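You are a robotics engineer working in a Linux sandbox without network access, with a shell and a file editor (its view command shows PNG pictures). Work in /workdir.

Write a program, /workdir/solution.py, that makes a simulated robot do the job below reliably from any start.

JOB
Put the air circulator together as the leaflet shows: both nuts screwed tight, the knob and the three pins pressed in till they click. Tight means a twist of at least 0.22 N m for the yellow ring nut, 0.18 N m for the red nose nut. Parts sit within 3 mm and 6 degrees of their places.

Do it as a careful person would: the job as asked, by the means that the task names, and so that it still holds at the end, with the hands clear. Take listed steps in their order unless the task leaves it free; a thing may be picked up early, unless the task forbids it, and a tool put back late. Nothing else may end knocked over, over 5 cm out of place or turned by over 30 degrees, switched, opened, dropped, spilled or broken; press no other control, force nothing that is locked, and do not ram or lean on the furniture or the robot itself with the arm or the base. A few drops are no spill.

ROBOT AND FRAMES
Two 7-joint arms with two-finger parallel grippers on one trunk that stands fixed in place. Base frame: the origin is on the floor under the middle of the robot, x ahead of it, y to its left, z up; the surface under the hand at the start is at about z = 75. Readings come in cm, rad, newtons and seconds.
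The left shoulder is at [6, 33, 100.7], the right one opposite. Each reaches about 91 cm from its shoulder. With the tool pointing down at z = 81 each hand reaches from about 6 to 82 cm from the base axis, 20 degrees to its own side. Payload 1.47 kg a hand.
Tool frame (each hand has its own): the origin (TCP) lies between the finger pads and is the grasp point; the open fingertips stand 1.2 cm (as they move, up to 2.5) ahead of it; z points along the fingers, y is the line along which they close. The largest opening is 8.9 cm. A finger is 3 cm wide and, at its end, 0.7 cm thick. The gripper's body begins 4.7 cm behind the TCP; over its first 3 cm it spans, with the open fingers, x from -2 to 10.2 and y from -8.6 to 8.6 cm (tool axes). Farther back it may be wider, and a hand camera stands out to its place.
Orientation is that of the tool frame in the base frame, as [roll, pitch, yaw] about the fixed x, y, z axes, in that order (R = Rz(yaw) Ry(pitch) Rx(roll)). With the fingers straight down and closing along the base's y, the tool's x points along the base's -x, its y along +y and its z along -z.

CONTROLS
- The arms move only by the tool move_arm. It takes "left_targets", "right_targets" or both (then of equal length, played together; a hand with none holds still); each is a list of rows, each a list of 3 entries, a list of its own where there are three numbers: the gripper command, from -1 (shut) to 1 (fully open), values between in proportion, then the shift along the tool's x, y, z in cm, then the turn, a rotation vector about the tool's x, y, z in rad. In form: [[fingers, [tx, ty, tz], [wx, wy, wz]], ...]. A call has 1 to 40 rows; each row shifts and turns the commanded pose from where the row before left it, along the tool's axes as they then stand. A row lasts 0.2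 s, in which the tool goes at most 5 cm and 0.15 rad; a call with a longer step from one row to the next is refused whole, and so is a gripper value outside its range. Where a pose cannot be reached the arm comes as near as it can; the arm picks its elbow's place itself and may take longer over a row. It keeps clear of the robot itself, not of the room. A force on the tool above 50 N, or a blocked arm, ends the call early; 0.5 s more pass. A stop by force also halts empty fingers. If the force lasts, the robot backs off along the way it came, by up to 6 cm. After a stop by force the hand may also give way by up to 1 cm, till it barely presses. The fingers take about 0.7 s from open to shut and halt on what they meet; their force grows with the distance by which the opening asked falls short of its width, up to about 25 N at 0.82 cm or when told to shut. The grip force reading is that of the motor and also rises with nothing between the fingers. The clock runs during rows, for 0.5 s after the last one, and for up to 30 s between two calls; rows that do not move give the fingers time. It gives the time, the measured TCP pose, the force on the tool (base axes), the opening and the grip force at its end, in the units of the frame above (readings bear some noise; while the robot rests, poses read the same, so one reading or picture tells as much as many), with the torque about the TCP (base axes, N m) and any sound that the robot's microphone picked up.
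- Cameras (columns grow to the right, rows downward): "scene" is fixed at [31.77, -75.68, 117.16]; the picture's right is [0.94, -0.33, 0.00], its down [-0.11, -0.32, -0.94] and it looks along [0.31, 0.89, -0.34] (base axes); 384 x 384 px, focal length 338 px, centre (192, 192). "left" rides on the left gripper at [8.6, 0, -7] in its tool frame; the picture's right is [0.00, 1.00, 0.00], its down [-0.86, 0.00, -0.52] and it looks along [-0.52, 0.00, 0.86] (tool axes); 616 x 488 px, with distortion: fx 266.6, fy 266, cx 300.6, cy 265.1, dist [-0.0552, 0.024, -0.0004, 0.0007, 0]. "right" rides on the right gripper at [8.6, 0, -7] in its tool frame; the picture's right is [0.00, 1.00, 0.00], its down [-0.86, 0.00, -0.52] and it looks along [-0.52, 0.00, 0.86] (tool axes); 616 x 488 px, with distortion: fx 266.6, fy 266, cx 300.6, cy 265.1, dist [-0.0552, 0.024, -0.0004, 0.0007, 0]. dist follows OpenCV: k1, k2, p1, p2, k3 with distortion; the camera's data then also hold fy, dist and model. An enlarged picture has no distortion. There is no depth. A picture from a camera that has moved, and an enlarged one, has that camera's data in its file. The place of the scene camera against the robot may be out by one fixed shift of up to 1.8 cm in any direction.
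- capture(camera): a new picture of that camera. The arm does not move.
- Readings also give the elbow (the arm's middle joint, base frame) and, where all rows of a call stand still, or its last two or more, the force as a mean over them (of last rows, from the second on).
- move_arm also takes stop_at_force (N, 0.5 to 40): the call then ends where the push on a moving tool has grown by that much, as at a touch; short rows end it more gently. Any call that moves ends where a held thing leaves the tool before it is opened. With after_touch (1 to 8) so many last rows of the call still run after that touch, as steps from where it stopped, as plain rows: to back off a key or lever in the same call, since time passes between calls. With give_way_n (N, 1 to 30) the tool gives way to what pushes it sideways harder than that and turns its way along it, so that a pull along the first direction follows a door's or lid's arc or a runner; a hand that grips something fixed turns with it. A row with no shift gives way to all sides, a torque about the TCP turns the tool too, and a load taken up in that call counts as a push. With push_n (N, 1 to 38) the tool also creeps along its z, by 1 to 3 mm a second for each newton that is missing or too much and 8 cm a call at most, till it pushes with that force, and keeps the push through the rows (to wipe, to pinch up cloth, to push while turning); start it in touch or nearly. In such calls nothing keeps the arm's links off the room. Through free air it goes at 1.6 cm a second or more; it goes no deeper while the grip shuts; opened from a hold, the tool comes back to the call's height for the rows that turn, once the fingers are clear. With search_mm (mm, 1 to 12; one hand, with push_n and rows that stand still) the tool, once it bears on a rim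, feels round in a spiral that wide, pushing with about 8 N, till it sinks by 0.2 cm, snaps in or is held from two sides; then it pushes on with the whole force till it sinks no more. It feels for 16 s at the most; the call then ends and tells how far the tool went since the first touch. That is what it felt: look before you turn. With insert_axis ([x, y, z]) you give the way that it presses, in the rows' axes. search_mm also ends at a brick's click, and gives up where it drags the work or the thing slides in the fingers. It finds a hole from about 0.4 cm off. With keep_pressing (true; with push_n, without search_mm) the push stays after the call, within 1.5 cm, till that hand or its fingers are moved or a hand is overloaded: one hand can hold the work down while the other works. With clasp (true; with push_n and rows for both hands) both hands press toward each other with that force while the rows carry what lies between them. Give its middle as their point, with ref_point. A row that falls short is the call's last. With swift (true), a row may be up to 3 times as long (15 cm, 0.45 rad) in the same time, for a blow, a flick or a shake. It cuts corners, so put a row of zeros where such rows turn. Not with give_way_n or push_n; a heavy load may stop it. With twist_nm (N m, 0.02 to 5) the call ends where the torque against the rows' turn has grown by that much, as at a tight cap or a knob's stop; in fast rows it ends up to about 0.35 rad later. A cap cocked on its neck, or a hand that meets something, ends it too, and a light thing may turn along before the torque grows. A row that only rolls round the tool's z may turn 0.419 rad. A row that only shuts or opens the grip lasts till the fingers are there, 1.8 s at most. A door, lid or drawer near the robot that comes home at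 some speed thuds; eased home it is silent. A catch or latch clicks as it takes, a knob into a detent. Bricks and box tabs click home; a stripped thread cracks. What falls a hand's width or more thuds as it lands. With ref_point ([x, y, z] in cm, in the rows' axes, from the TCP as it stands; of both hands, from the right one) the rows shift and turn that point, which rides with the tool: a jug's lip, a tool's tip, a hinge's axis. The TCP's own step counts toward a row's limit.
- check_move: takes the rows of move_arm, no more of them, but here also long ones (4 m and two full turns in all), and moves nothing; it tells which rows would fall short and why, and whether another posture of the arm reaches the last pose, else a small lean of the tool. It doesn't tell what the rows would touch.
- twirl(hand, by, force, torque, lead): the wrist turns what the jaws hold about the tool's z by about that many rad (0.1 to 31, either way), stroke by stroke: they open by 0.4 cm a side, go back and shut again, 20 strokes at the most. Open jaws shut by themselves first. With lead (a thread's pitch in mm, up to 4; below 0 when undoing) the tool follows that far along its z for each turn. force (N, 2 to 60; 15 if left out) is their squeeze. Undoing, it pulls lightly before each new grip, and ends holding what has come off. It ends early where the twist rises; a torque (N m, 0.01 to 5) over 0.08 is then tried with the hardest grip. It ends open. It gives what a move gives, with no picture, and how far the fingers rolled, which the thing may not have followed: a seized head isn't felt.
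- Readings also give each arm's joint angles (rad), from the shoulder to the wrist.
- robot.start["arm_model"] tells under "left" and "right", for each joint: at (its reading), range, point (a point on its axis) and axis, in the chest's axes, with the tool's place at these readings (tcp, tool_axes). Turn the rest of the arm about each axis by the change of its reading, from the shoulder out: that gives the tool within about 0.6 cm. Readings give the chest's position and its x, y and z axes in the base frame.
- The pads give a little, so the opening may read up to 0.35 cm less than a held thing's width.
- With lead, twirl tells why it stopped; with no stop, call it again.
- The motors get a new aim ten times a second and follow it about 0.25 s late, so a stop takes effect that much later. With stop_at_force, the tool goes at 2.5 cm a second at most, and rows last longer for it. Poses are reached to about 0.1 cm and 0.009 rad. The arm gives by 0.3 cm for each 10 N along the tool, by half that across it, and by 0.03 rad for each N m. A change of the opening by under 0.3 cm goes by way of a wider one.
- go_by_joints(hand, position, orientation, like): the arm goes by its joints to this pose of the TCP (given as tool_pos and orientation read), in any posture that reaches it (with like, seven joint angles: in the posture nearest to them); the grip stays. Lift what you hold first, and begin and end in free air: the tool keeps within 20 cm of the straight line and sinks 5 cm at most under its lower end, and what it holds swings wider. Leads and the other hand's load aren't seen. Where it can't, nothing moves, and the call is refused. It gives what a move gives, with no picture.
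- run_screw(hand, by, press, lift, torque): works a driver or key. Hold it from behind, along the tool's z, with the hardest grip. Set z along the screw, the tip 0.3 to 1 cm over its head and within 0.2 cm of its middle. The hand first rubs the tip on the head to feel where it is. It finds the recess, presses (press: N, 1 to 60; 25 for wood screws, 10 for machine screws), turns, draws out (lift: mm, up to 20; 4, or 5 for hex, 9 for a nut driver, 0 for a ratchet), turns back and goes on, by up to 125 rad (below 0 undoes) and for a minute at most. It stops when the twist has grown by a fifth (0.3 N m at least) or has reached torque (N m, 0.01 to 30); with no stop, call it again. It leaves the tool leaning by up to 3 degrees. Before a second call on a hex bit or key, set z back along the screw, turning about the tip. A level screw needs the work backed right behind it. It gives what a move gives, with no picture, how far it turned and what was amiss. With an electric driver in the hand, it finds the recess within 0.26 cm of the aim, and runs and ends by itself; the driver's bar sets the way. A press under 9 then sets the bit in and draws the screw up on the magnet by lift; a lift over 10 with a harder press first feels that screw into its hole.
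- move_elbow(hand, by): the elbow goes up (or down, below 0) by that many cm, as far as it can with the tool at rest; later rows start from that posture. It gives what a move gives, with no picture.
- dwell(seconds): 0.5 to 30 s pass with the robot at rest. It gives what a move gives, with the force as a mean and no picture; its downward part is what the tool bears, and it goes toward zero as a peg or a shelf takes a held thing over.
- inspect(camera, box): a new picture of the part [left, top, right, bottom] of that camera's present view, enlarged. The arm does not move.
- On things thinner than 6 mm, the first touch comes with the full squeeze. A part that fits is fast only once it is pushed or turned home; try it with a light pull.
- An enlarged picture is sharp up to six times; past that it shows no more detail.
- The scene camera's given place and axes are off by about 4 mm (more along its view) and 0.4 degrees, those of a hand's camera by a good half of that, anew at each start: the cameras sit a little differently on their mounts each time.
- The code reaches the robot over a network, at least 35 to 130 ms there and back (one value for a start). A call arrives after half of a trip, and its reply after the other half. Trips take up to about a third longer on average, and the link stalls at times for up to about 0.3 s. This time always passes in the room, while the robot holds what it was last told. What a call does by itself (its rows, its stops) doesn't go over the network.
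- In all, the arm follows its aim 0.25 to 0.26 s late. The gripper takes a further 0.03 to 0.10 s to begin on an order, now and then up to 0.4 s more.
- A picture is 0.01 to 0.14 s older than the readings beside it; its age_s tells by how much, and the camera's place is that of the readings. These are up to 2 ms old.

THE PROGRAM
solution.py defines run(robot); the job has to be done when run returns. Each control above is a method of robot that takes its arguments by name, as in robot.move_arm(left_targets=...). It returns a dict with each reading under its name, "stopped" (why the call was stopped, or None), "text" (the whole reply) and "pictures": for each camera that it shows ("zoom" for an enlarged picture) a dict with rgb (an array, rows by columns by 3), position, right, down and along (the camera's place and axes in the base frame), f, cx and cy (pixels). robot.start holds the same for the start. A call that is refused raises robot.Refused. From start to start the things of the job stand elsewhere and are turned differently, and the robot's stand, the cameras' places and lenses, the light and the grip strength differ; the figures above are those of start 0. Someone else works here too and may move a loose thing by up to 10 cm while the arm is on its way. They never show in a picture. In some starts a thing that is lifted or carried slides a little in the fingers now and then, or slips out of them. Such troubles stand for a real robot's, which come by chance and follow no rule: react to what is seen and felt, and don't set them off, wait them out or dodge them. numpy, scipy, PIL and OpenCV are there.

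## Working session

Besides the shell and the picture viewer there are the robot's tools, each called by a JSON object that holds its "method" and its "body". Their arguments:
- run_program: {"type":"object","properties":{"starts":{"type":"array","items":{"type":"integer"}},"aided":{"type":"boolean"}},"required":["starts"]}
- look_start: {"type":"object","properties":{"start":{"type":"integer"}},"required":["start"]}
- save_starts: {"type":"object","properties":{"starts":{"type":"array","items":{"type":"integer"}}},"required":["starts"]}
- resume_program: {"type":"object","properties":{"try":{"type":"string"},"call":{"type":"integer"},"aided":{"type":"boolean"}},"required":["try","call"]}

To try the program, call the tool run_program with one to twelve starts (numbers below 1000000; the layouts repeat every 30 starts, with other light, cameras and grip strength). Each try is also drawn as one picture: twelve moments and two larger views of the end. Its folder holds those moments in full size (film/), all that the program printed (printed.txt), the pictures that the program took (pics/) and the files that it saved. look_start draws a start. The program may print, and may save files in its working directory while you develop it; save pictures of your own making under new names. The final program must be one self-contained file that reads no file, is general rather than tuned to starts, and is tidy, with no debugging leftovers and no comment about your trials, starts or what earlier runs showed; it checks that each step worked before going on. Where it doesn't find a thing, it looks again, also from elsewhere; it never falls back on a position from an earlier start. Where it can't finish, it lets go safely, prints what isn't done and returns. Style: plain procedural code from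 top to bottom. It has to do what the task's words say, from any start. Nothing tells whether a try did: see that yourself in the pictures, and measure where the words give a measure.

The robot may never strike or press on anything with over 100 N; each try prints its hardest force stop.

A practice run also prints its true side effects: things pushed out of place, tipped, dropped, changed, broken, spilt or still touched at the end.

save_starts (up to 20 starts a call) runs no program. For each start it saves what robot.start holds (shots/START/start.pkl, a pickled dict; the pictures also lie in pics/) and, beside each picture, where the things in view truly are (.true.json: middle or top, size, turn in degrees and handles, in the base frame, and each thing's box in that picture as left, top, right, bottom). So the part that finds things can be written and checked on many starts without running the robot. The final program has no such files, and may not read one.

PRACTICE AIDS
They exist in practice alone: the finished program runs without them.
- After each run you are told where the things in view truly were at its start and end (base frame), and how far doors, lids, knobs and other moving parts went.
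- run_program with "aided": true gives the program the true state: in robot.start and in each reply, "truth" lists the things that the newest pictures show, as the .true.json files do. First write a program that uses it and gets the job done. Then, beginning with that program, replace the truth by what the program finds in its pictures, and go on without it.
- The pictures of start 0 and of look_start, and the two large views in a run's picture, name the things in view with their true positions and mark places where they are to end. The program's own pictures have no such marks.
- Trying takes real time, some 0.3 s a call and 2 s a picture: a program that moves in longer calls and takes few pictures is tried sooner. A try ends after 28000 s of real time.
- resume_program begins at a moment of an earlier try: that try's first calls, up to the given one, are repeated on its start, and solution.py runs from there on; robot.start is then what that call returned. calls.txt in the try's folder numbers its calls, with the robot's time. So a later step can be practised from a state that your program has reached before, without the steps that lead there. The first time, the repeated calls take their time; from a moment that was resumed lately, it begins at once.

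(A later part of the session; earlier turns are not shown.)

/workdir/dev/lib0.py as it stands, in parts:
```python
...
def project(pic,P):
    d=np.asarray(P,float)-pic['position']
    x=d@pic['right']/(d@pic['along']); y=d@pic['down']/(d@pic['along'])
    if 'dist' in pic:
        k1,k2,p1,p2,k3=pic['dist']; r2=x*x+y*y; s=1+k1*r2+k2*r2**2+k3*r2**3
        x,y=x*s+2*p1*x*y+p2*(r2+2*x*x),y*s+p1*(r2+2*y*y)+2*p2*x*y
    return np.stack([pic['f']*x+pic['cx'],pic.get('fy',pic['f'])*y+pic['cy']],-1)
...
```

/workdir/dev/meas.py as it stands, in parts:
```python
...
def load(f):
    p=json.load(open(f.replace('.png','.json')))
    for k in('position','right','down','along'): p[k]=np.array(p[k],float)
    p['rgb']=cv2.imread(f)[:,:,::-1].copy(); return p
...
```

```bash
cd /workdir; ls; ls dev runs; cat dev/lib0.py; cat dev/meas.py; cat dev/mont.py
```

```text
dev
pics
runs
shots
solution.py
start0
tr.py
dev:
lib0.py
meas.py
mont.py
t1.py

runs:
002_start0
003_start0
004_start0
005_start0
006_start0
007_start0
008_start0
009_start0
010_start0
010_start1
010_start2
010_start3
010_start4
010_start5
011_start0
012_start0
013_start0
014_start0
015_start0
016_start0
016_start1
016_start16
016_start2
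import numpy as np, pickle, time, os
from scipy.spatial.transform import Rotation as Rot
DOWN=np.array([[-1.,0,0],[0,1,0],[0,0,-1]])
S={}
def Rz(a): return Rot.from_euler('z',a).as_matrix()
def Ry(a): return Rot.from_euler('y',a).as_matrix()
def Rx(a): return Rot.from_euler('x',a).as_matrix()
def init(robot):
    S['robot']=robot; S['cmd']={}; S['r']=robot.start; S['grip']={h:float(np.clip(robot.start[h+'_grip_width']/8.9*2-1,-1,1)) for h in('left','right')}
def pose(h):
    r=S['r']; return np.array(r[h+'_tool_pos'],float),Rot.from_euler('xyz',r[h+'_orientation']).as_matrix()
def call(name,**k):
    t=time.time()
    r=getattr(S['robot'],name)(**k)
    if 'left_tool_pos' in r: S['r']=r
    S['dt']=time.time()-t
    return r
def rows_to(p0,R0,p1,R1,g,step=4.0,turn=0.14):
    w=Rot.from_matrix(R0.T@R1).as_rotvec()
    n=int(max(1,np.ceil(np.linalg.norm(p1-p0)/step),np.ceil(np.linalg.norm(w)/turn)))
    dR=Rot.from_rotvec(w/n).as_matrix(); R=R0; rows=[]
    for i in range(n):
        rows.append([float(g),(R.T@(p1-p0)/n).tolist(),(w/n).tolist()]); R=R@dR
    return rows
def brief(h,tag=''):
    r=S['r']; p,R=pose(h)
    extra=[l[:260] for l in r['text'].split('\n') if not l.startswith(('left_','right_','chest','t:','left joints','right joints','stopped in row'))]
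    print(tag,h,'t',r['t'],'p',r[h+'_tool_pos'],'o',r[h+'_orientation'],'F',r[h+'_ft_force'],'T',r[h+'_ft_torque'],'w',r[h+'_grip_width'],'gf',r[h+'_grasp_force'],(r['stopped'] or '')[:75],extra or '')
def move(h,p=None,R=None,g=None,step=4.0,turn=0.14,hold=0,tag='',**k):
    p0,R0=S['cmd'][h] if S['cmd'].get(h) else pose(h)
    if p is None: p=p0
    if R is None: R=R0
    if g is None: g=S['grip'][h]
    S['grip'][h]=g
    rows=rows_to(p0,R0,np.array(p,float),R,g,step,turn)+[[float(g),[0,0,0],[0,0,0]]]*hold
    while rows:
        r=call('move_arm',**{h+'_targets':rows[:40]},**k); rows=rows[40:]
        if r['stopped']: break
    bad=r['stopped'] or 'reach' in r['text'] or 'push_n' in k or 'give_way_n' in k
    S['cmd'][h]=None if bad else (np.array(p,float),R)
    if tag or bad: brief(h,tag)
    return r
def W(w): return float(np.clip(w/8.9*2-1,-1,1))
def grip(h,g,tag='grip'):
    S['grip'][h]=g
    r=call('move_arm',**{h+'_targets':[[float(g),[0,0,0],[0,0,0]]]}); brief(h,tag); return r
def truth(name,r=None):
    return [t for t in (r or S['robot'].start)['truth'] if name in t['name']]
def project(pic,P):
    d=np.asarray(P,float)-pic['position']
    x=d@pic['right']/(d@pic['along']); y=d@pic['down']/(d@pic['along'])
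    if 'dist' in pic:
        k1,k2,p1,p2,k3=pic['dist']; r2=x*x+y*y; s=1+k1*r2+k2*r2**2+k3*r2**3
        x,y=x*s+2*p1*x*y+p2*(r2+2*x*x),y*s+p1*(r2+2*y*y)+2*p2*x*y
    return np.stack([pic['f']*x+pic['cx'],pic.get('fy',pic['f'])*y+pic['cy']],-1)
def camof(h):
    p,R=pose(h)
    return dict(position=p+R@[8.6,0,-7],right=R@[0,1,0],down=R@[-.857,0,-.515],along=R@[-.515,0,.857],f=266.6,fy=266.,cx=300.6,cy=265.1,dist=[-0.0552,0.024,-0.0004,0.0007,0])
def zoom(h,P,rad):
    c=camof(h); u,v=project(c,P); s=266*rad/((np.array(P)-c['position'])@c['along'])
    box=[int(max(0,u-s*1.26)),int(max(0,v-s)),int(min(616,u+s*1.26)),int(min(488,v+s))]
    return call('inspect',camera=h,box=box)

FLIP=Rz(np.pi)@DOWN
def tip(w): return 1.23+5.5*np.sqrt(1-((w/2-0.9)/5.5)**2)-4.204
def tell(*names):
    r=call('capture',camera='scene')
    for n in names:
        for t in truth(n,r): print('   TRUE',t['name'],t['centre'],t.get('yaw'),t.get('tilt'),t.get('foot_top_z'))
    return r
def fine(h,p,R,tag='fine'):
    p=np.array(p,float)
    move(h,p,R,hold=2)
    for i in range(2):
        q,Q=pose(h)
        if np.linalg.norm(q-p)<0.08: break
        S['cmd'][h]=None
        move(h,p,R,hold=1)
    brief(h,tag)
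def press(h,n,rows=5,tag='press',**k):
    r=call('move_arm',**{h+'_targets':[[S['grip'][h],[0,0,0],[0,0,0]]]*rows},push_n=n,**k); S['cmd'][h]=None; brief(h,tag); return r
def twirl(h,tag='twirl',**k):
    r=call('twirl',hand=h,**k); S['cmd'][h]=None; brief(h,tag); print('   dt',S['dt']); S['grip'][h]=W(r[h+'_grip_width']); return r
SH={'left':np.array([6,33,100.7]),'right':np.array([6,-33,100.7])}
def TR(az,lean=0): return Rz(az)@Ry(-lean)@FLIP
def azim(h,p): return np.arctan2(p[1]-SH[h][1],p[0]-6)
def joints(h,p,R,tag='joints'):
    az=azim(h,p); s=-1 if h=='left' else 1
    yaw=np.arctan2(R[1,0],R[0,0])
    j7=(yaw-az+np.pi)%(2*np.pi)-np.pi
    like=[s*az,0.2,0,1.7,0,1.3,-s*j7]
    r=call('go_by_joints',hand=h,position=[float(x) for x in p],orientation=Rot.from_matrix(R).as_euler('xyz').tolist(),like=[float(x) for x in like])
    S['cmd'][h]=(np.array(p,float),R); brief(h,tag); print(np.round(like,2),r[h+'_joint angles'])
def axis_of(t,off):
    a=np.radians(t['yaw']+90); return np.array(t['centre'][:2])-off*np.array([np.cos(a),np.sin(a)]),a
def pick(h,p,R,w,up=8):
    p=np.array(p,float)
    move(h,p+[0,0,up],R,g=W(w)); fine(h,p,R); grip(h,-1); move(h,p+[0,0,up],R)
def still(g,n=1): return [[g,[0,0,0],[0,0,0]]]*n
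def rollrows(g,a,dz=0,st=0.418):
    n=int(np.ceil(abs(a)/st)); return [[g,[0,0,dz/n],[0,0,a/n]]]*n
import json,numpy as np,cv2
def load(f):
    p=json.load(open(f.replace('.png','.json')))
    for k in('position','right','down','along'): p[k]=np.array(p[k],float)
    p['rgb']=cv2.imread(f)[:,:,::-1].copy(); return p
def ray(p,u,v):
    x=(u-p['cx'])/p['f']; y=(v-p['cy'])/p.get('fy',p['f'])
    if 'dist' in p:
        K=np.array([[p['f'],0,p['cx']],[0,p['fy'],p['cy']],[0,0,1]])
        x,y=cv2.undistortPoints(np.array([[[u,v]]],float),K,np.array(p['dist'],float))[0,0]
    return p['along']+x*p['right']+y*p['down']
def onplane(p,u,v,ax,val):
    d=ray(p,u,v); return p['position']+d*(val-p['position'][ax])/d[ax]
import sys
from PIL import Image
out=sys.argv[1]; cols=int(sys.argv[2]); rot=int(sys.argv[3]); fs=sys.argv[4:]
ims=[Image.open(f).convert('RGB').rotate(rot) for f in fs]
w=max(i.width for i in ims); h=max(i.height for i in ims)
W=Image.new('RGB',(w*cols,h*((len(ims)+cols-1)//cols)))
for k,i in enumerate(ims): W.paste(i,((k%cols)*w,(k//cols)*h))
W.save(out)
```

```bash
cd /workdir; cat dev/t1.py; for s in 0 1 2 16; do echo "== $s"; wc runs/016_start$s/printed.txt; ls runs/016_start$s/pics | head -40; done
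```

```text
def rear(h,B):
    c,a=axis_of(truth('rear')[0],1.15)
    g=c-8.6*np.array([np.cos(a),np.sin(a)])
    R=TR(-np.pi/2+a)
    pick(h,[*g,81.7],R,2.5)
    move(h,[*g,99],R)
    R=TR(-np.pi/2)
    fine(h,[B[0]-8.6,B[1],99],R)
    fine(h,[B[0]-8.6,B[1],93.5],R)
    move(h,[B[0]-8.6,B[1],89],R,step=0.4,stop_at_force=4,tag='touch')
    grip(h,W(2.5)); move(h,[B[0]-8.6,B[1],98],R)
    tell('rear')
def ring(h,B):
    c=truth('ring')[0]['centre'][:2]
    R=TR(azim(h,B))
    move(h,[*c,97],R)
    pick(h,[*c,78.45],R,6.2,17)
    fine(h,[*B,95],R); fine(h,[*B,90],R)
    move(h,[*B,86],R,step=0.3,stop_at_force=4,tag='touch')
    press(h,5); tell('ring')
def strokes(h,name,w,n,st=0.418):
    gs,go=W(w-0.4),W(w+1.0)
    sg=1
    call('move_arm',**{h+'_targets':rollrows(gs,2.2,0.04,st)+still(gs,1)},twist_nm=0.15); brief(h,'s0'); print(S['dt'],S['r'][h+'_joint angles'])
    tell(name)
    for i in range(n):
        if 'stops so far' in S['r']['text']: return
        call('move_arm',**{h+'_targets':still(go)+rollrows(go,-4.4)+still(go,1)+still(gs)}); brief(h,'back'); print(S['dt'],S['r'][h+'_joint angles'])
        r=call('move_arm',**{h+'_targets':rollrows(gs,4.4,0.0875,st)},twist_nm=0.15); brief(h,'fwd'); print(S['dt'],S['r'][h+'_joint angles'])
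        tell(name)
        if r['stopped']: break
    S['cmd'][h]=None
def run(robot):
    init(robot)
    b=truth('circulator base')[0]; B,_=axis_of(b,-2.35); print(B)
    for h,y in(('left',28),('right',-28)): joints(h,[48,y,104],TR(azim(h,[48,y])))
    key=tuple(b['centre'][:2])
    if key==(64.0,-8.2):
        h='right'; R=TR(azim(h,B))
        c,_=axis_of(truth('impeller')[0],0.45)
        move(h,[*c,95],R); pick(h,[*c,80.1],R,5.2,16.5)
        fine(h,[*B,96.5],R); move(h,[*B,90],R,step=0.3,stop_at_force=4,tag='touch'); press(h,8,search_mm=4); grip(h,W(5.2)); move(h,[*B,98],R)
        c=truth('nose')[0]['centre'][:2]
        move(h,[*c,95],R); pick(h,[*c,78.75],R,4.5,16.5)
        fine(h,[*B,95],R); move(h,[*B,92],R,step=0.3,stop_at_force=4,tag='touch'); press(h,5); tell('nose')
        twirl(h,by=6.28,force=15,lead=1.25); tell('nose')
        for i in range(4):
            r=twirl(h,by=31,force=15,lead=1.25); tell('nose')
            if r['stopped']: break
        for t in (0.25,0.35,0.45,0.6,0.9):
            r=twirl(h,by=3,force=15,lead=1.25,torque=t,tag=str(t)); tell('nose','circulator base')
    elif key==(69.6,11.0):
        h='left'; R=DOWN
        move(h,[50,11,95],Rz(np.pi/2)@DOWN); move(h,[B[0]-12,11,88],R,g=1)
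        fine(h,[B[0]-12,11,78.4],R); print(S['r'][h+'_joint angles'])
        grip(h,-1); tell('circulator base')
        for i in range(2):
            move(h,[B[0]-13.5-1.5*i,11,78.4],R,step=0.4,tag='pull'); tell('circulator base')
        for i in range(3):
            move(h,[B[0]-15,13+2*i,78.4],R,step=0.4,tag='pull'); tell('circulator base')
        grip(h,1); move(h,[B[0]-15,17,95],R)
        move(h,[50,20,100],TR(-np.pi/2))
        move(h,[48,22,100],TR(0),g=W(1.6))
        move('right',[48,-8,100],TR(np.pi/2,2.0),tag='look')
        call('capture',camera='right')
        move(h,[48,22,100],TR(-np.pi/2))
        call('capture',camera='right')
        grip(h,1)
        call('capture',camera='right')
    elif key==(64.6,6.0):
        h='left'; rear(h,B); ring(h,B)
        strokes(h,'ring',4.3,10)
        for t in (0.3,0.4,0.5,0.7,1.0):
            r=twirl(h,by=6,force=15,lead=1.25,torque=t,tag=str(t)); tell('ring','circulator base')
    else:
        h='left'; rear(h,B); ring(h,B)
        for i in range(5):
            r=twirl(h,by=31,force=15,lead=1.25); tell('ring')
            if r['stopped']: break
        twirl(h,by=3,force=15,lead=1.25,torque=0.3)
        p,R=pose(h); move(h,[*B,98],R); joints(h,[48,28,104],TR(0))
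        r=tell('rear','circulator base'); B2,a2=axis_of(truth('rear',r)[0],1.15); print(B2,a2)
        h='right'; c,a=axis_of(truth('front')[0],1.15); L=np.radians(25); az=0.5
        R=TR(az,L); off=-R[:,2]*2.38+[0,0,-1.0]
        pick(h,np.array([*c,81.4])+off,R,5.8); tell('front')
        move(h,np.array([*c,98])+off,R); R=TR(az+a2-a,L); off=-R[:,2]*2.38+[0,0,-1.0]
        fine(h,np.array([*B2,98])+off,R); tell('front'); call('capture',camera=h)
        move(h,np.array([*B2,94])+off,R,step=0.3,stop_at_force=4,tag='touch'); tell('front','rear')
        grip(h,W(5.8)); move(h,np.array([*B2,99])+off,R); tell('front'); call('capture',camera=h)
        c=sorted(truth('pin'),key=lambda t:t['centre'][0])[0]['centre'][:2]
        R=TR(az,L); off=-R[:,2]*2.5+R[:,0]*0.6+[0,0,-0.9]
        move(h,np.array([*c,97])+off,R,g=W(3.2))
        pick(h,np.array([*c,78.55])+off,R,3.2,17); tell('pin')
        E=B2+10.15*np.array([np.cos(a2-2.094),np.sin(a2-2.094)])
        fine(h,np.array([*E,94.5])+off,R); zoom(h,[*E,91],3); tell('pin')
        move(h,np.array([*E,91])+off,R,step=0.2,stop_at_force=2,tag='touch'); tell('pin')
        grip(h,W(3.2)); tell('pin'); zoom(h,[*E,91],3)
        grip(h,-1)
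        ax=(R.T@[0,0,-1]).tolist()
        for f in (4,8,14,22,30):
            try: press(h,f,insert_axis=ax)
            except robot.Refused as e: print(e); press(h,f,insert_axis=ax,search_mm=1)
            tell('pin')
        grip(h,W(3.2)); tell('pin','front','rear','circulator base'); zoom(h,[*E,91],3)
== 0
  84 1472 8067 runs/016_start0/printed.txt
000_left.json
000_left.png
000_right.json
000_right.png
000_scene.json
000_scene.png
023_scene.json
023_scene.png
042_scene.json
042_scene.png
045_scene.json
045_scene.png
050_scene.json
050_scene.png
058_scene.json
058_scene.png
063_scene.json
063_scene.png
064_right.json
064_right.png
066_scene.json
066_scene.png
069_scene.json
069_scene.png
070_right.json
070_right.png
079_scene.json
079_scene.png
082_zoom.json
082_zoom.png
083_scene.json
083_scene.png
085_scene.json
085_scene.png
087_scene.json
087_scene.png
088_zoom.json
088_zoom.png
091_scene.json
091_scene.png
== 1
  77 1343 7581 runs/016_start1/printed.txt
000_left.json
000_left.png
000_right.json
000_right.png
000_scene.json
000_scene.png
024_scene.json
024_scene.png
041_scene.json
041_scene.png
043_scene.json
043_scene.png
047_scene.json
047_scene.png
051_scene.json
051_scene.png
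055_scene.json
055_scene.png
059_scene.json
059_scene.png
063_scene.json
063_scene.png
067_scene.json
067_scene.png
071_scene.json
071_scene.png
074_scene.json
074_scene.png
077_scene.json
077_scene.png
080_scene.json
080_scene.png
083_scene.json
083_scene.png
086_scene.json
086_scene.png
== 2
  22  427 2311 runs/016_start2/printed.txt
000_left.json
000_left.png
000_right.json
000_right.png
000_scene.json
000_scene.png
012_scene.json
012_scene.png
014_scene.json
014_scene.png
016_scene.json
016_scene.png
018_scene.json
018_scene.png
020_scene.json
020_scene.png
022_scene.json
022_scene.png
030_right.json
030_right.png
032_right.json
032_right.png
034_right.json
034_right.png
== 16
  46  880 4814 runs/016_start16/printed.txt
000_left.json
000_left.png
000_right.json
000_right.png
000_scene.json
000_scene.png
033_scene.json
033_scene.png
036_scene.json
036_scene.png
039_scene.json
039_scene.png
042_scene.json
042_scene.png
045_scene.json
045_scene.png
047_scene.json
047_scene.png
049_scene.json
049_scene.png
052_scene.json
052_scene.png
055_scene.json
055_scene.png
```

```bash
cd /workdir; cut -c1-260 runs/016_start0/printed.txt | tail -62; python3 dev/mont.py /tmp/a.png 3 0 runs/016_start2/pics/03*_right.png; python3 dev/mont.py /tmp/b.png 3 0 runs/016_start0/pics/064_right.png runs/016_start0/pics/070_right.png runs/016_start0/pics/*zoom.png
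```

```text
twirl left t 109.8 p [66.99, 11.06, 88.37] o [-3.137, 0.006, -1.871] F [0.2, -0.3, 0.4] T [0.0, -0.01, 0.02] w 6.36 gf 0.0 the twist at the wrist rose to the torque asked for ['fingers rolled: 0.0', 'strokes: 2', 'stopped: the twist at the wrist rose to the to
   dt 27.179152250289917
joints left t 113.9 p [47.98, 28.05, 103.98] o [3.14, -0.004, -0.002] F [0.0, 0.6, 0.3] T [-0.01, 0.02, 0.0] w 6.36 gf 0.0  
[0.12 0.2  0.   1.7  0.   1.3  0.12] [0.105, -0.194, 0.01, 2.039, 0.003, 1.292, 0.113]
   TRUE white rear guard [68.0, 10.8, 87.8] -102.0 0 [85.5, 90.1]
   TRUE air circulator base [64.6, 11.0, 83.6] -90.0 0 [75.9, 91.4]
[66.87513026 11.03909844] -0.20943951023931956
fine right t 119.8 p [70.4, -19.48, 82.7] o [3.14, -0.435, 0.498] F [0.2, 0.4, 0.0] T [0.01, 0.0, 0.0] w 5.79 gf 0.0  
grip right t 121.3 p [70.4, -19.48, 82.74] o [3.14, -0.438, 0.505] F [-0.3, -0.4, 2.0] T [-0.13, -0.14, -0.01] w 4.25 gf 24.6  
   TRUE black front guard [72.2, -19.0, 86.7] -90.0 0 [83.9, 89.5]
fine right t 128.6 p [65.91, 10.76, 99.2] o [-3.136, -0.438, 0.291] F [-0.3, -0.5, -0.8] T [-0.03, 0.0, 0.0] w 4.25 gf 24.4  
   TRUE black front guard [68.1, 10.9, 95.1] -102.0 0 [92.3, 97.9]
touch right t 131.9 p [65.85, 10.9, 96.55] o [-3.141, -0.441, 0.295] F [0.3, -0.1, -0.8] T [-0.01, -0.07, -0.06] w 4.25 gf 25.1 stopped in row 12 (right hand): the force on the tool changed by as much as 
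   TRUE black front guard [68.0, 11.0, 92.4] -102.0 0 [89.7, 95.2]
   TRUE white rear guard [68.0, 10.8, 87.8] -102.0 0 [85.5, 90.1]
grip right t 133.2 p [65.85, 10.92, 96.55] o [-3.141, -0.441, 0.295] F [0.4, -0.2, -0.8] T [0.01, 0.0, -0.01] w 5.81 gf 0.0  
   TRUE black front guard [68.0, 11.0, 92.4] -102.0 0 [89.7, 95.2]
fine right t 142.7 p [48.31, -5.11, 80.17] o [3.138, -0.438, 0.501] F [-0.8, 0.7, -1.2] T [-0.02, -0.02, -0.01] w 3.24 gf 0.1  
grip right t 143.9 p [48.32, -5.1, 80.19] o [3.138, -0.438, 0.501] F [0.9, -0.5, -0.4] T [0.01, 0.0, -0.02] w 1.53 gf 25.4  
   TRUE orange push pin [48.6, -4.8, 94.5] 164.0 0 [93.2, 95.8]
   TRUE orange push pin [59.2, -30.7, 77.2] -127.0 0 [75.9, 78.5]
   TRUE orange push pin [57.5, -21.7, 77.2] -142.0 0 [75.9, 78.5]
fine right t 148.6 p [59.62, 3.32, 96.13] o [3.138, -0.438, 0.501] F [-0.4, -0.5, -0.3] T [-0.01, 0.02, -0.03] w 1.53 gf 25.0  
   TRUE orange push pin [60.1, 3.6, 93.2] 164.0 0 [91.8, 94.5]
   TRUE orange push pin [59.2, -30.7, 77.2] -127.0 0 [75.9, 78.5]
   TRUE orange push pin [57.5, -21.7, 77.2] -142.0 0 [75.9, 78.5]
touch right t 152.1 p [59.53, 3.28, 94.33] o [3.136, -0.438, 0.501] F [0.2, -0.4, 0.1] T [0.01, -0.04, 0.0] w 1.53 gf 24.8 stopped in row 12 (right hand): the force on the tool changed by as much as 
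   TRUE orange push pin [60.0, 3.5, 91.4] 164.0 0 [90.0, 92.7]
   TRUE orange push pin [59.2, -30.7, 77.2] -127.0 0 [75.9, 78.5]
   TRUE orange push pin [57.5, -21.7, 77.2] -142.0 0 [75.9, 78.5]
grip right t 153.2 p [59.52, 3.3, 94.34] o [3.136, -0.438, 0.51] F [-0.8, -0.1, 0.6] T [-0.01, 0.02, -0.02] w 3.18 gf 0.0  
   TRUE orange push pin [60.0, 3.5, 91.3] 154.0 14 [89.8, 92.8]
   TRUE orange push pin [59.2, -30.7, 77.2] -127.0 0 [75.9, 78.5]
   TRUE orange push pin [57.5, -21.7, 77.2] -142.0 0 [75.9, 78.5]
grip right t 154.6 p [59.55, 3.28, 94.37] o [-3.14, -0.433, 0.506] F [-0.4, 0.2, 1.1] T [-0.05, 0.02, -0.04] w 1.62 gf 24.8  
press right t 156.2 p [59.53, 3.28, 94.29] o [3.14, -0.44, 0.506] F [0.2, -0.7, 3.8] T [-0.05, -0.01, 0.0] w 1.62 gf 24.6  
   TRUE orange push pin [60.0, 3.4, 91.2] 154.0 12 [89.7, 92.7]
   TRUE orange push pin [59.2, -30.7, 77.2] -127.0 0 [75.9, 78.5]
   TRUE orange push pin [57.5, -21.7, 77.2] -142.0 0 [75.9, 78.5]
press right t 158.0 p [59.58, 3.28, 94.24] o [3.14, -0.443, 0.506] F [-1.2, -2.0, 7.8] T [-0.09, 0.02, -0.01] w 1.62 gf 24.6  
   TRUE orange push pin [60.1, 3.5, 91.2] 155.0 10 [89.7, 92.7]
   TRUE orange push pin [59.2, -30.7, 77.2] -127.0 0 [75.9, 78.5]
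   TRUE orange push pin [57.5, -21.7, 77.2] -142.0 0 [75.9, 78.5]
press right t 159.7 p [59.75, 3.26, 93.67] o [3.14, -0.452, 0.503] F [2.1, -1.7, 9.3] T [-0.03, -0.08, 0.0] w 1.63 gf 25.2  ['heard: snap']
   TRUE orange push pin [60.2, 3.5, 90.6] 156.0 6 [89.2, 92.1]
   TRUE orange push pin [59.2, -30.7, 77.2] -127.0 0 [75.9, 78.5]
   TRUE orange push pin [57.5, -21.7, 77.2] -142.0 0 [75.9, 78.5]
press right t 161.5 p [59.9, 3.29, 93.49] o [3.141, -0.464, 0.501] F [-2.5, -5.4, 20.2] T [-0.01, -0.04, -0.01] w 1.63 gf 25.4  
   TRUE orange push pin [60.3, 3.5, 90.5] 157.0 0 [89.2, 91.9]
   TRUE orange push pin [59.2, -30.7, 77.2] -127.0 0 [75.9, 78.5]
   TRUE orange push pin [57.5, -21.7, 77.2] -142.0 0 [75.9, 78.5]
press right t 163.3 p [59.89, 3.3, 93.39] o [-3.138, -0.478, 0.501] F [-6.1, -7.2, 30.4] T [0.11, -0.05, 0.02] w 1.63 gf 25.4  
   TRUE orange push pin [60.3, 3.5, 90.5] 158.0 0 [89.2, 91.8]
   TRUE orange push pin [59.2, -30.7, 77.2] -127.0 0 [75.9, 78.5]
   TRUE orange push pin [57.5, -21.7, 77.2] -142.0 0 [75.9, 78.5]
grip right t 165.3 p [59.88, 3.3, 93.43] o [-3.137, -0.48, 0.501] F [0.2, -0.6, -0.2] T [0.0, 0.0, 0.0] w 3.16 gf 0.1  
   TRUE orange push pin [60.3, 3.5, 90.6] 158.0 0 [89.2, 91.9]
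   TRUE orange push pin [59.2, -30.7, 77.2] -127.0 0 [75.9, 78.5]
   TRUE orange push pin [57.5, -21.7, 77.2] -142.0 0 [75.9, 78.5]
   TRUE black front guard [68.0, 11.0, 92.4] -102.0 0 [89.7, 95.2]
   TRUE white rear guard [68.0, 10.8, 87.8] -102.0 0 [85.5, 90.1]
   TRUE air circulator base [64.6, 11.0, 83.6] -90.0 0 [75.9, 91.4]
```

View /tmp/a.png

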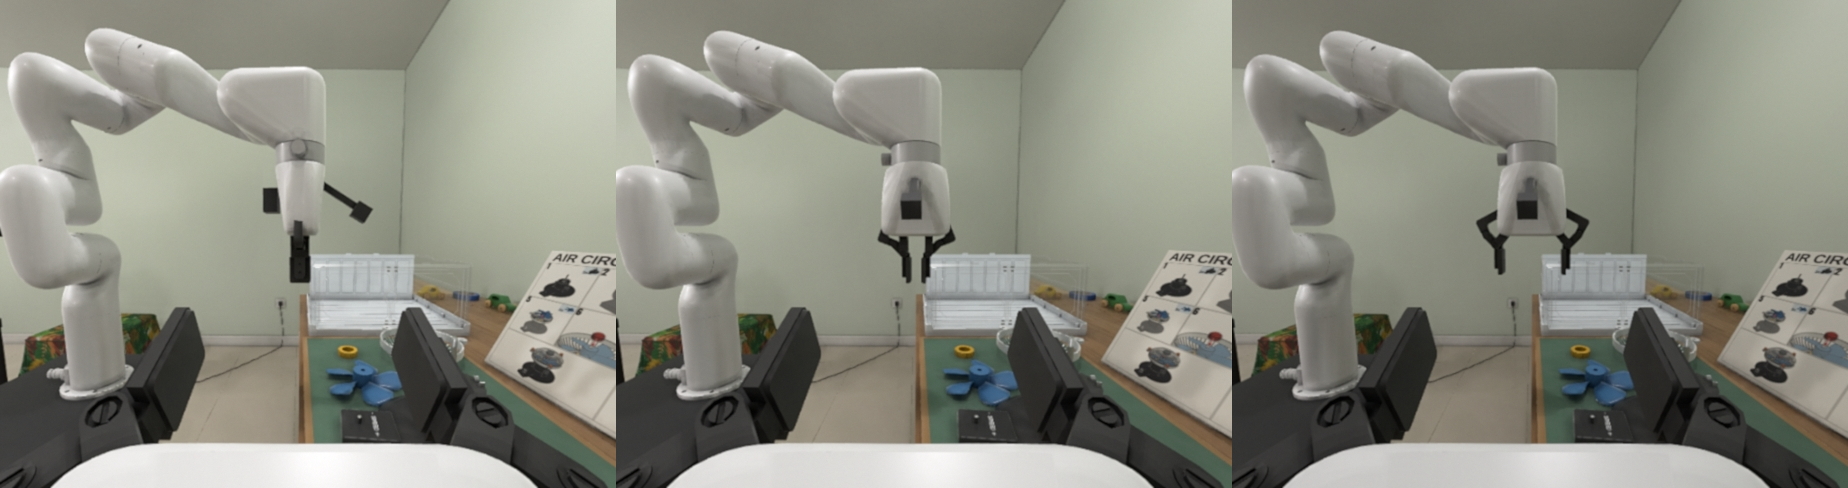

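View /tmp/b.png

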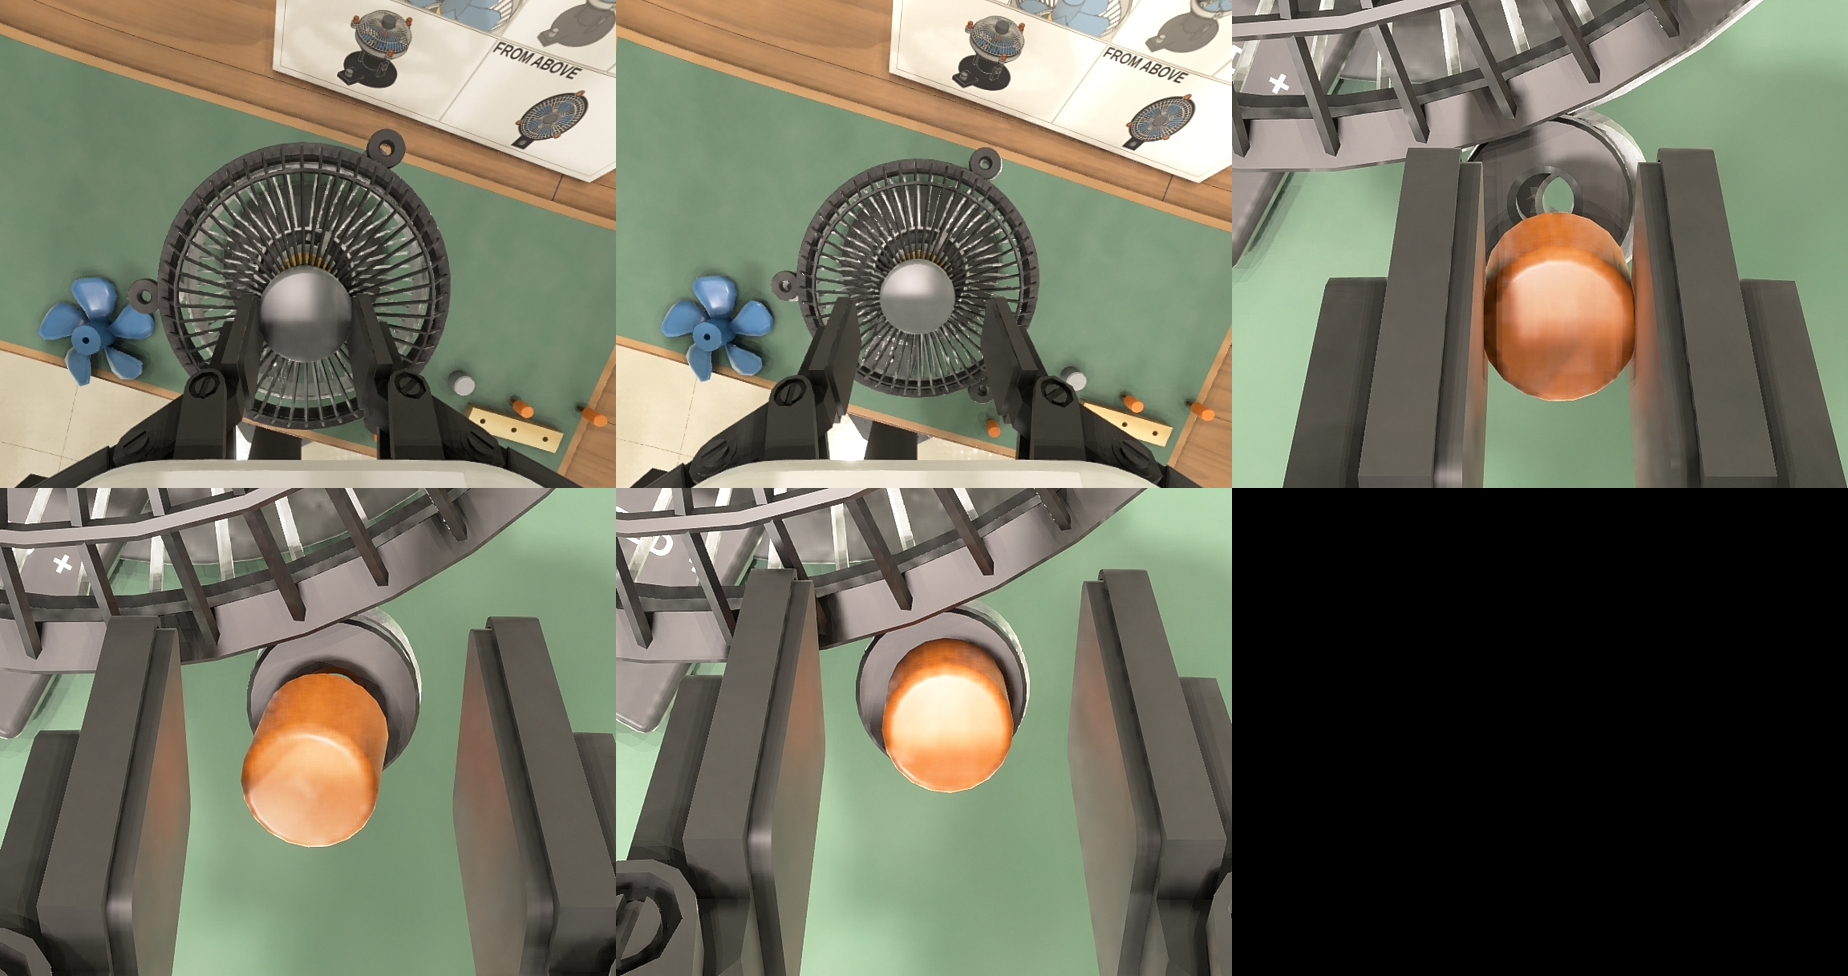

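```bash
cd /workdir; cat > /tmp/g.py <<'E'
import sys; sys.path.insert(0,'dev')
from meas import *
from lib0 import project
outs=[]
for n in ('030','032','034'):
    p=load(f'runs/016_start2/pics/{n}_right.png')
    xs=np.arange(36,62,0.04); zs=np.arange(128,95,-0.04)
    X,Z=np.meshgrid(xs,zs); P=np.stack([X,0*X+22,Z],-1)
    uv=project(p,P).astype(np.float32)
    im=cv2.remap(p['rgb'],uv[...,0],uv[...,1],cv2.INTER_CUBIC)
    im=(255*(im/255.)**0.6).astype(np.uint8)
    for x in range(36,62,2):
        c=int((x-36)/0.04); im[:,c]=(255,0,0) if x==48 else im[:,c]*0.7; cv2.putText(im,str(x-48),(c+2,12),0,0.4,(255,0,0))
    for z in range(96,128,2):
        c=int((128-z)/0.04); im[c]=(255,0,0) if z==100 else im[c]*0.7; cv2.putText(im,str(z-100),(2,c-2),0,0.4,(255,0,0))
    outs.append(im)
cv2.imwrite('/tmp/a.png',np.hstack(outs)[:,:,::-1])
print(p['position'])
E
python3 /tmp/g.py
```

```text
[ 48.14 -18.   104.72]
```

View /tmp/a.png

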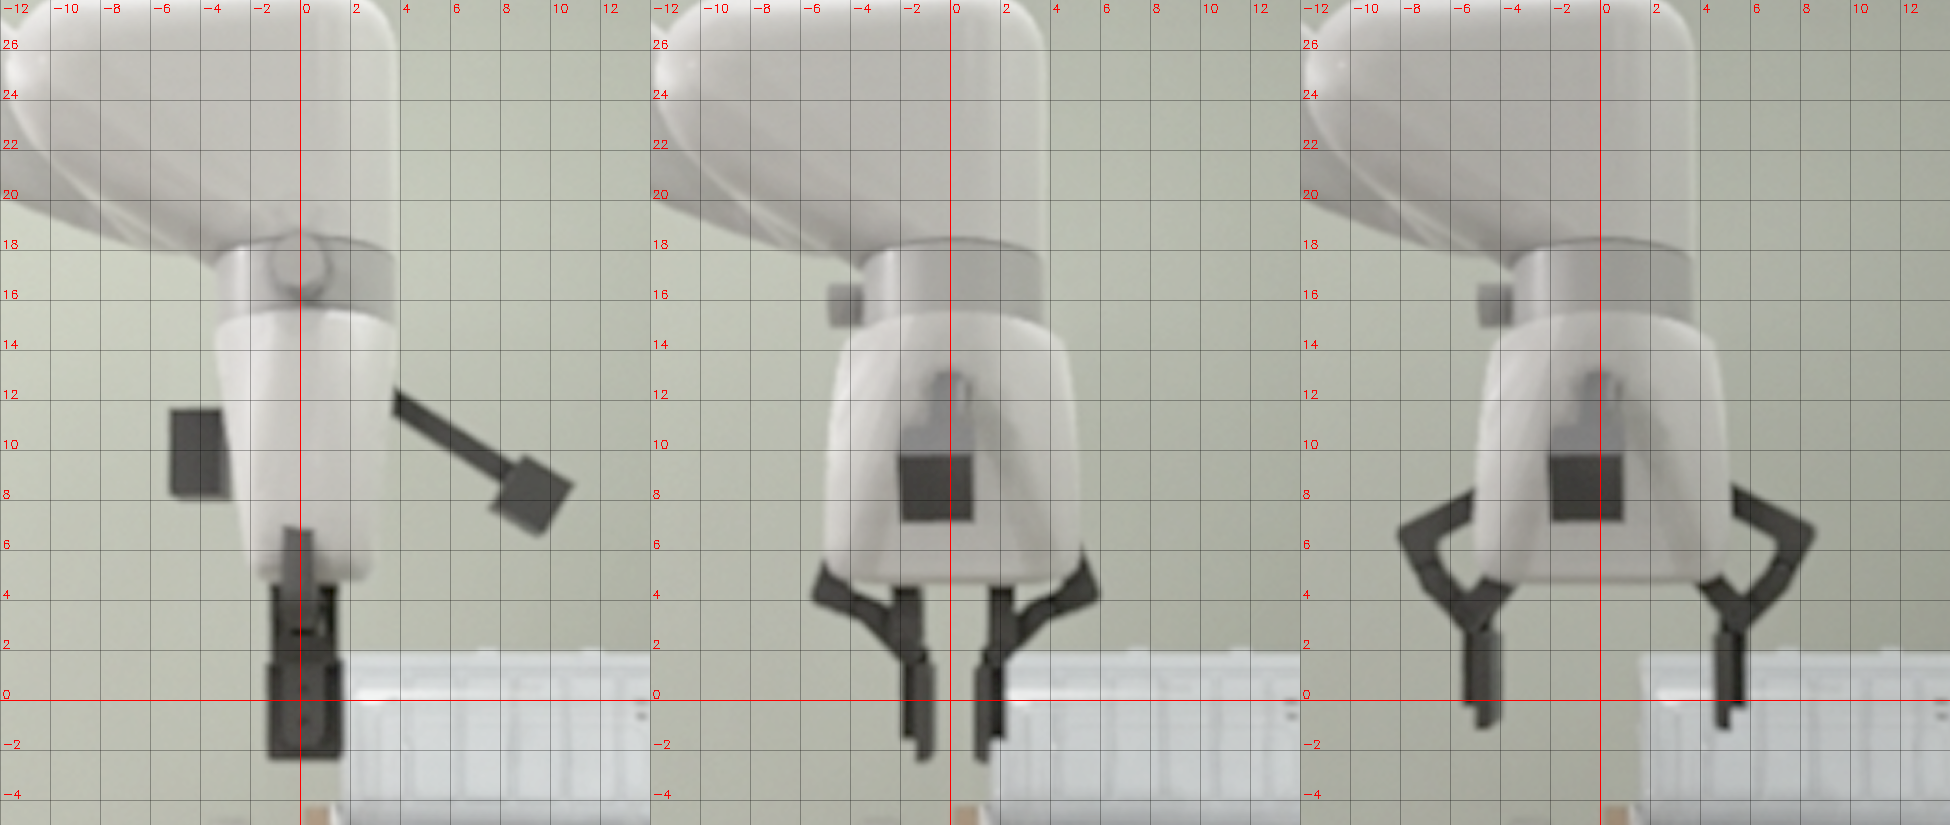

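```bash
cd /workdir; cat > /tmp/l.py <<'E'
import json,glob,pickle,numpy as np
for s in range(20):
    T={}
    for f in glob.glob(f'shots/{s}/pics/*.true.json'):
        j=json.load(open(f)); j=j if isinstance(j,list) else j.get('things',j)
        for t in j: T[(t['name'],tuple(t['centre']))]=t
    st=pickle.load(open(f'shots/{s}/start.pkl','rb'))
    b=[t for t in T.values() if 'circulator base' in t['name']][0]; B=np.array(b['centre'][:2])+[2.37,0]
    o=f"{s:2d} B {B[0]:.0f},{B[1]:.0f} d {np.hypot(B[0]-6,B[1]-33):.1f}/{np.hypot(B[0]-6,B[1]+33):.1f} "
    for k in('knob','rear','ring','impeller','nose','front','pin'):
        for t in T.values():
            if k in t['name'] and 'rack' not in t['name']: o+=f" {k[:3]}({t['centre'][0]:.0f},{t['centre'][1]:.0f}{'T' if t['foot_top_z'][0]<75.7 else ''}{'/%d'%t['tilt'] if t.get('tilt',0)>2 else ''})"
    print(o, 'z',st['left_tool_pos'][2],st['right_tool_pos'][2])
print(sorted({t['name'] for t in T.values()})); print(st['chest position'])
E
python3 /tmp/l.py; python3 dev/mont.py /tmp/a.png 4 0 shots/{1,3,4,7,9,12,14,16}/pics/000_scene.png
```

```text
 0 B 67,11 d 64.8/75.2  kno(58,-13) rea(72,34) rin(48,50) imp(51,34) nos(50,-18) fro(72,-19) pin(49,-5) pin(59,-31) pin(58,-22) z 109.22 102.26
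 1 B 67,6 d 66.7/72.4  kno(50,-36) rea(72,36) rin(45,39) imp(56,25) nos(62,-39T/21) fro(69,-23) pin(63,-8) pin(50,-5) pin(49,-9) z 105.93 110.82
 2 B 72,11 d 69.5/79.3  kno(52,-4) rea(78,41) rin(60,43) imp(61,30) nos(63,-4) fro(77,-22) pin(52,1) pin(51,11) pin(60,-31) z 102.92 104.87
 3 B 67,1 d 68.9/69.8  kno(47,-2) rea(72,31) rin(50,40) imp(56,20) nos(50,-21) fro(78,-36) pin(61,-15) pin(62,-41) pin(51,-35) z 111.53 109.17
 4 B 72,11 d 69.5/79.3  kno(54,-18) rea(78,41) rin(58,51) imp(61,30) nos(51,-3) fro(80,-27) pin(62,-34T) pin(63,-21) pin(51,-8) z 109.68 102.21
 5 B 72,11 d 69.5/79.3  kno(52,-15) rea(78,41) rin(58,47) imp(56,33) nos(63,-10) fro(78,-29) pin(52,-31) pin(58,-31) pin(49,-22) z 106.04 110.01Traceback (most recent call last):
  File "/tmp/l.py", line 12, in <module>
    if k in t['name'] and 'rack' not in t['name']: o+=f" {k[:3]}({t['centre'][0]:.0f},{t['centre'][1]:.0f}{'T' if t['foot_top_z'][0]<75.7 else ''}{'/%d'%t['tilt'] if t.get('tilt',0)>2 else ''})"
                                                                                                                  ~^^^^^^^^^^^^^^
KeyError: 'foot_top_z'
```

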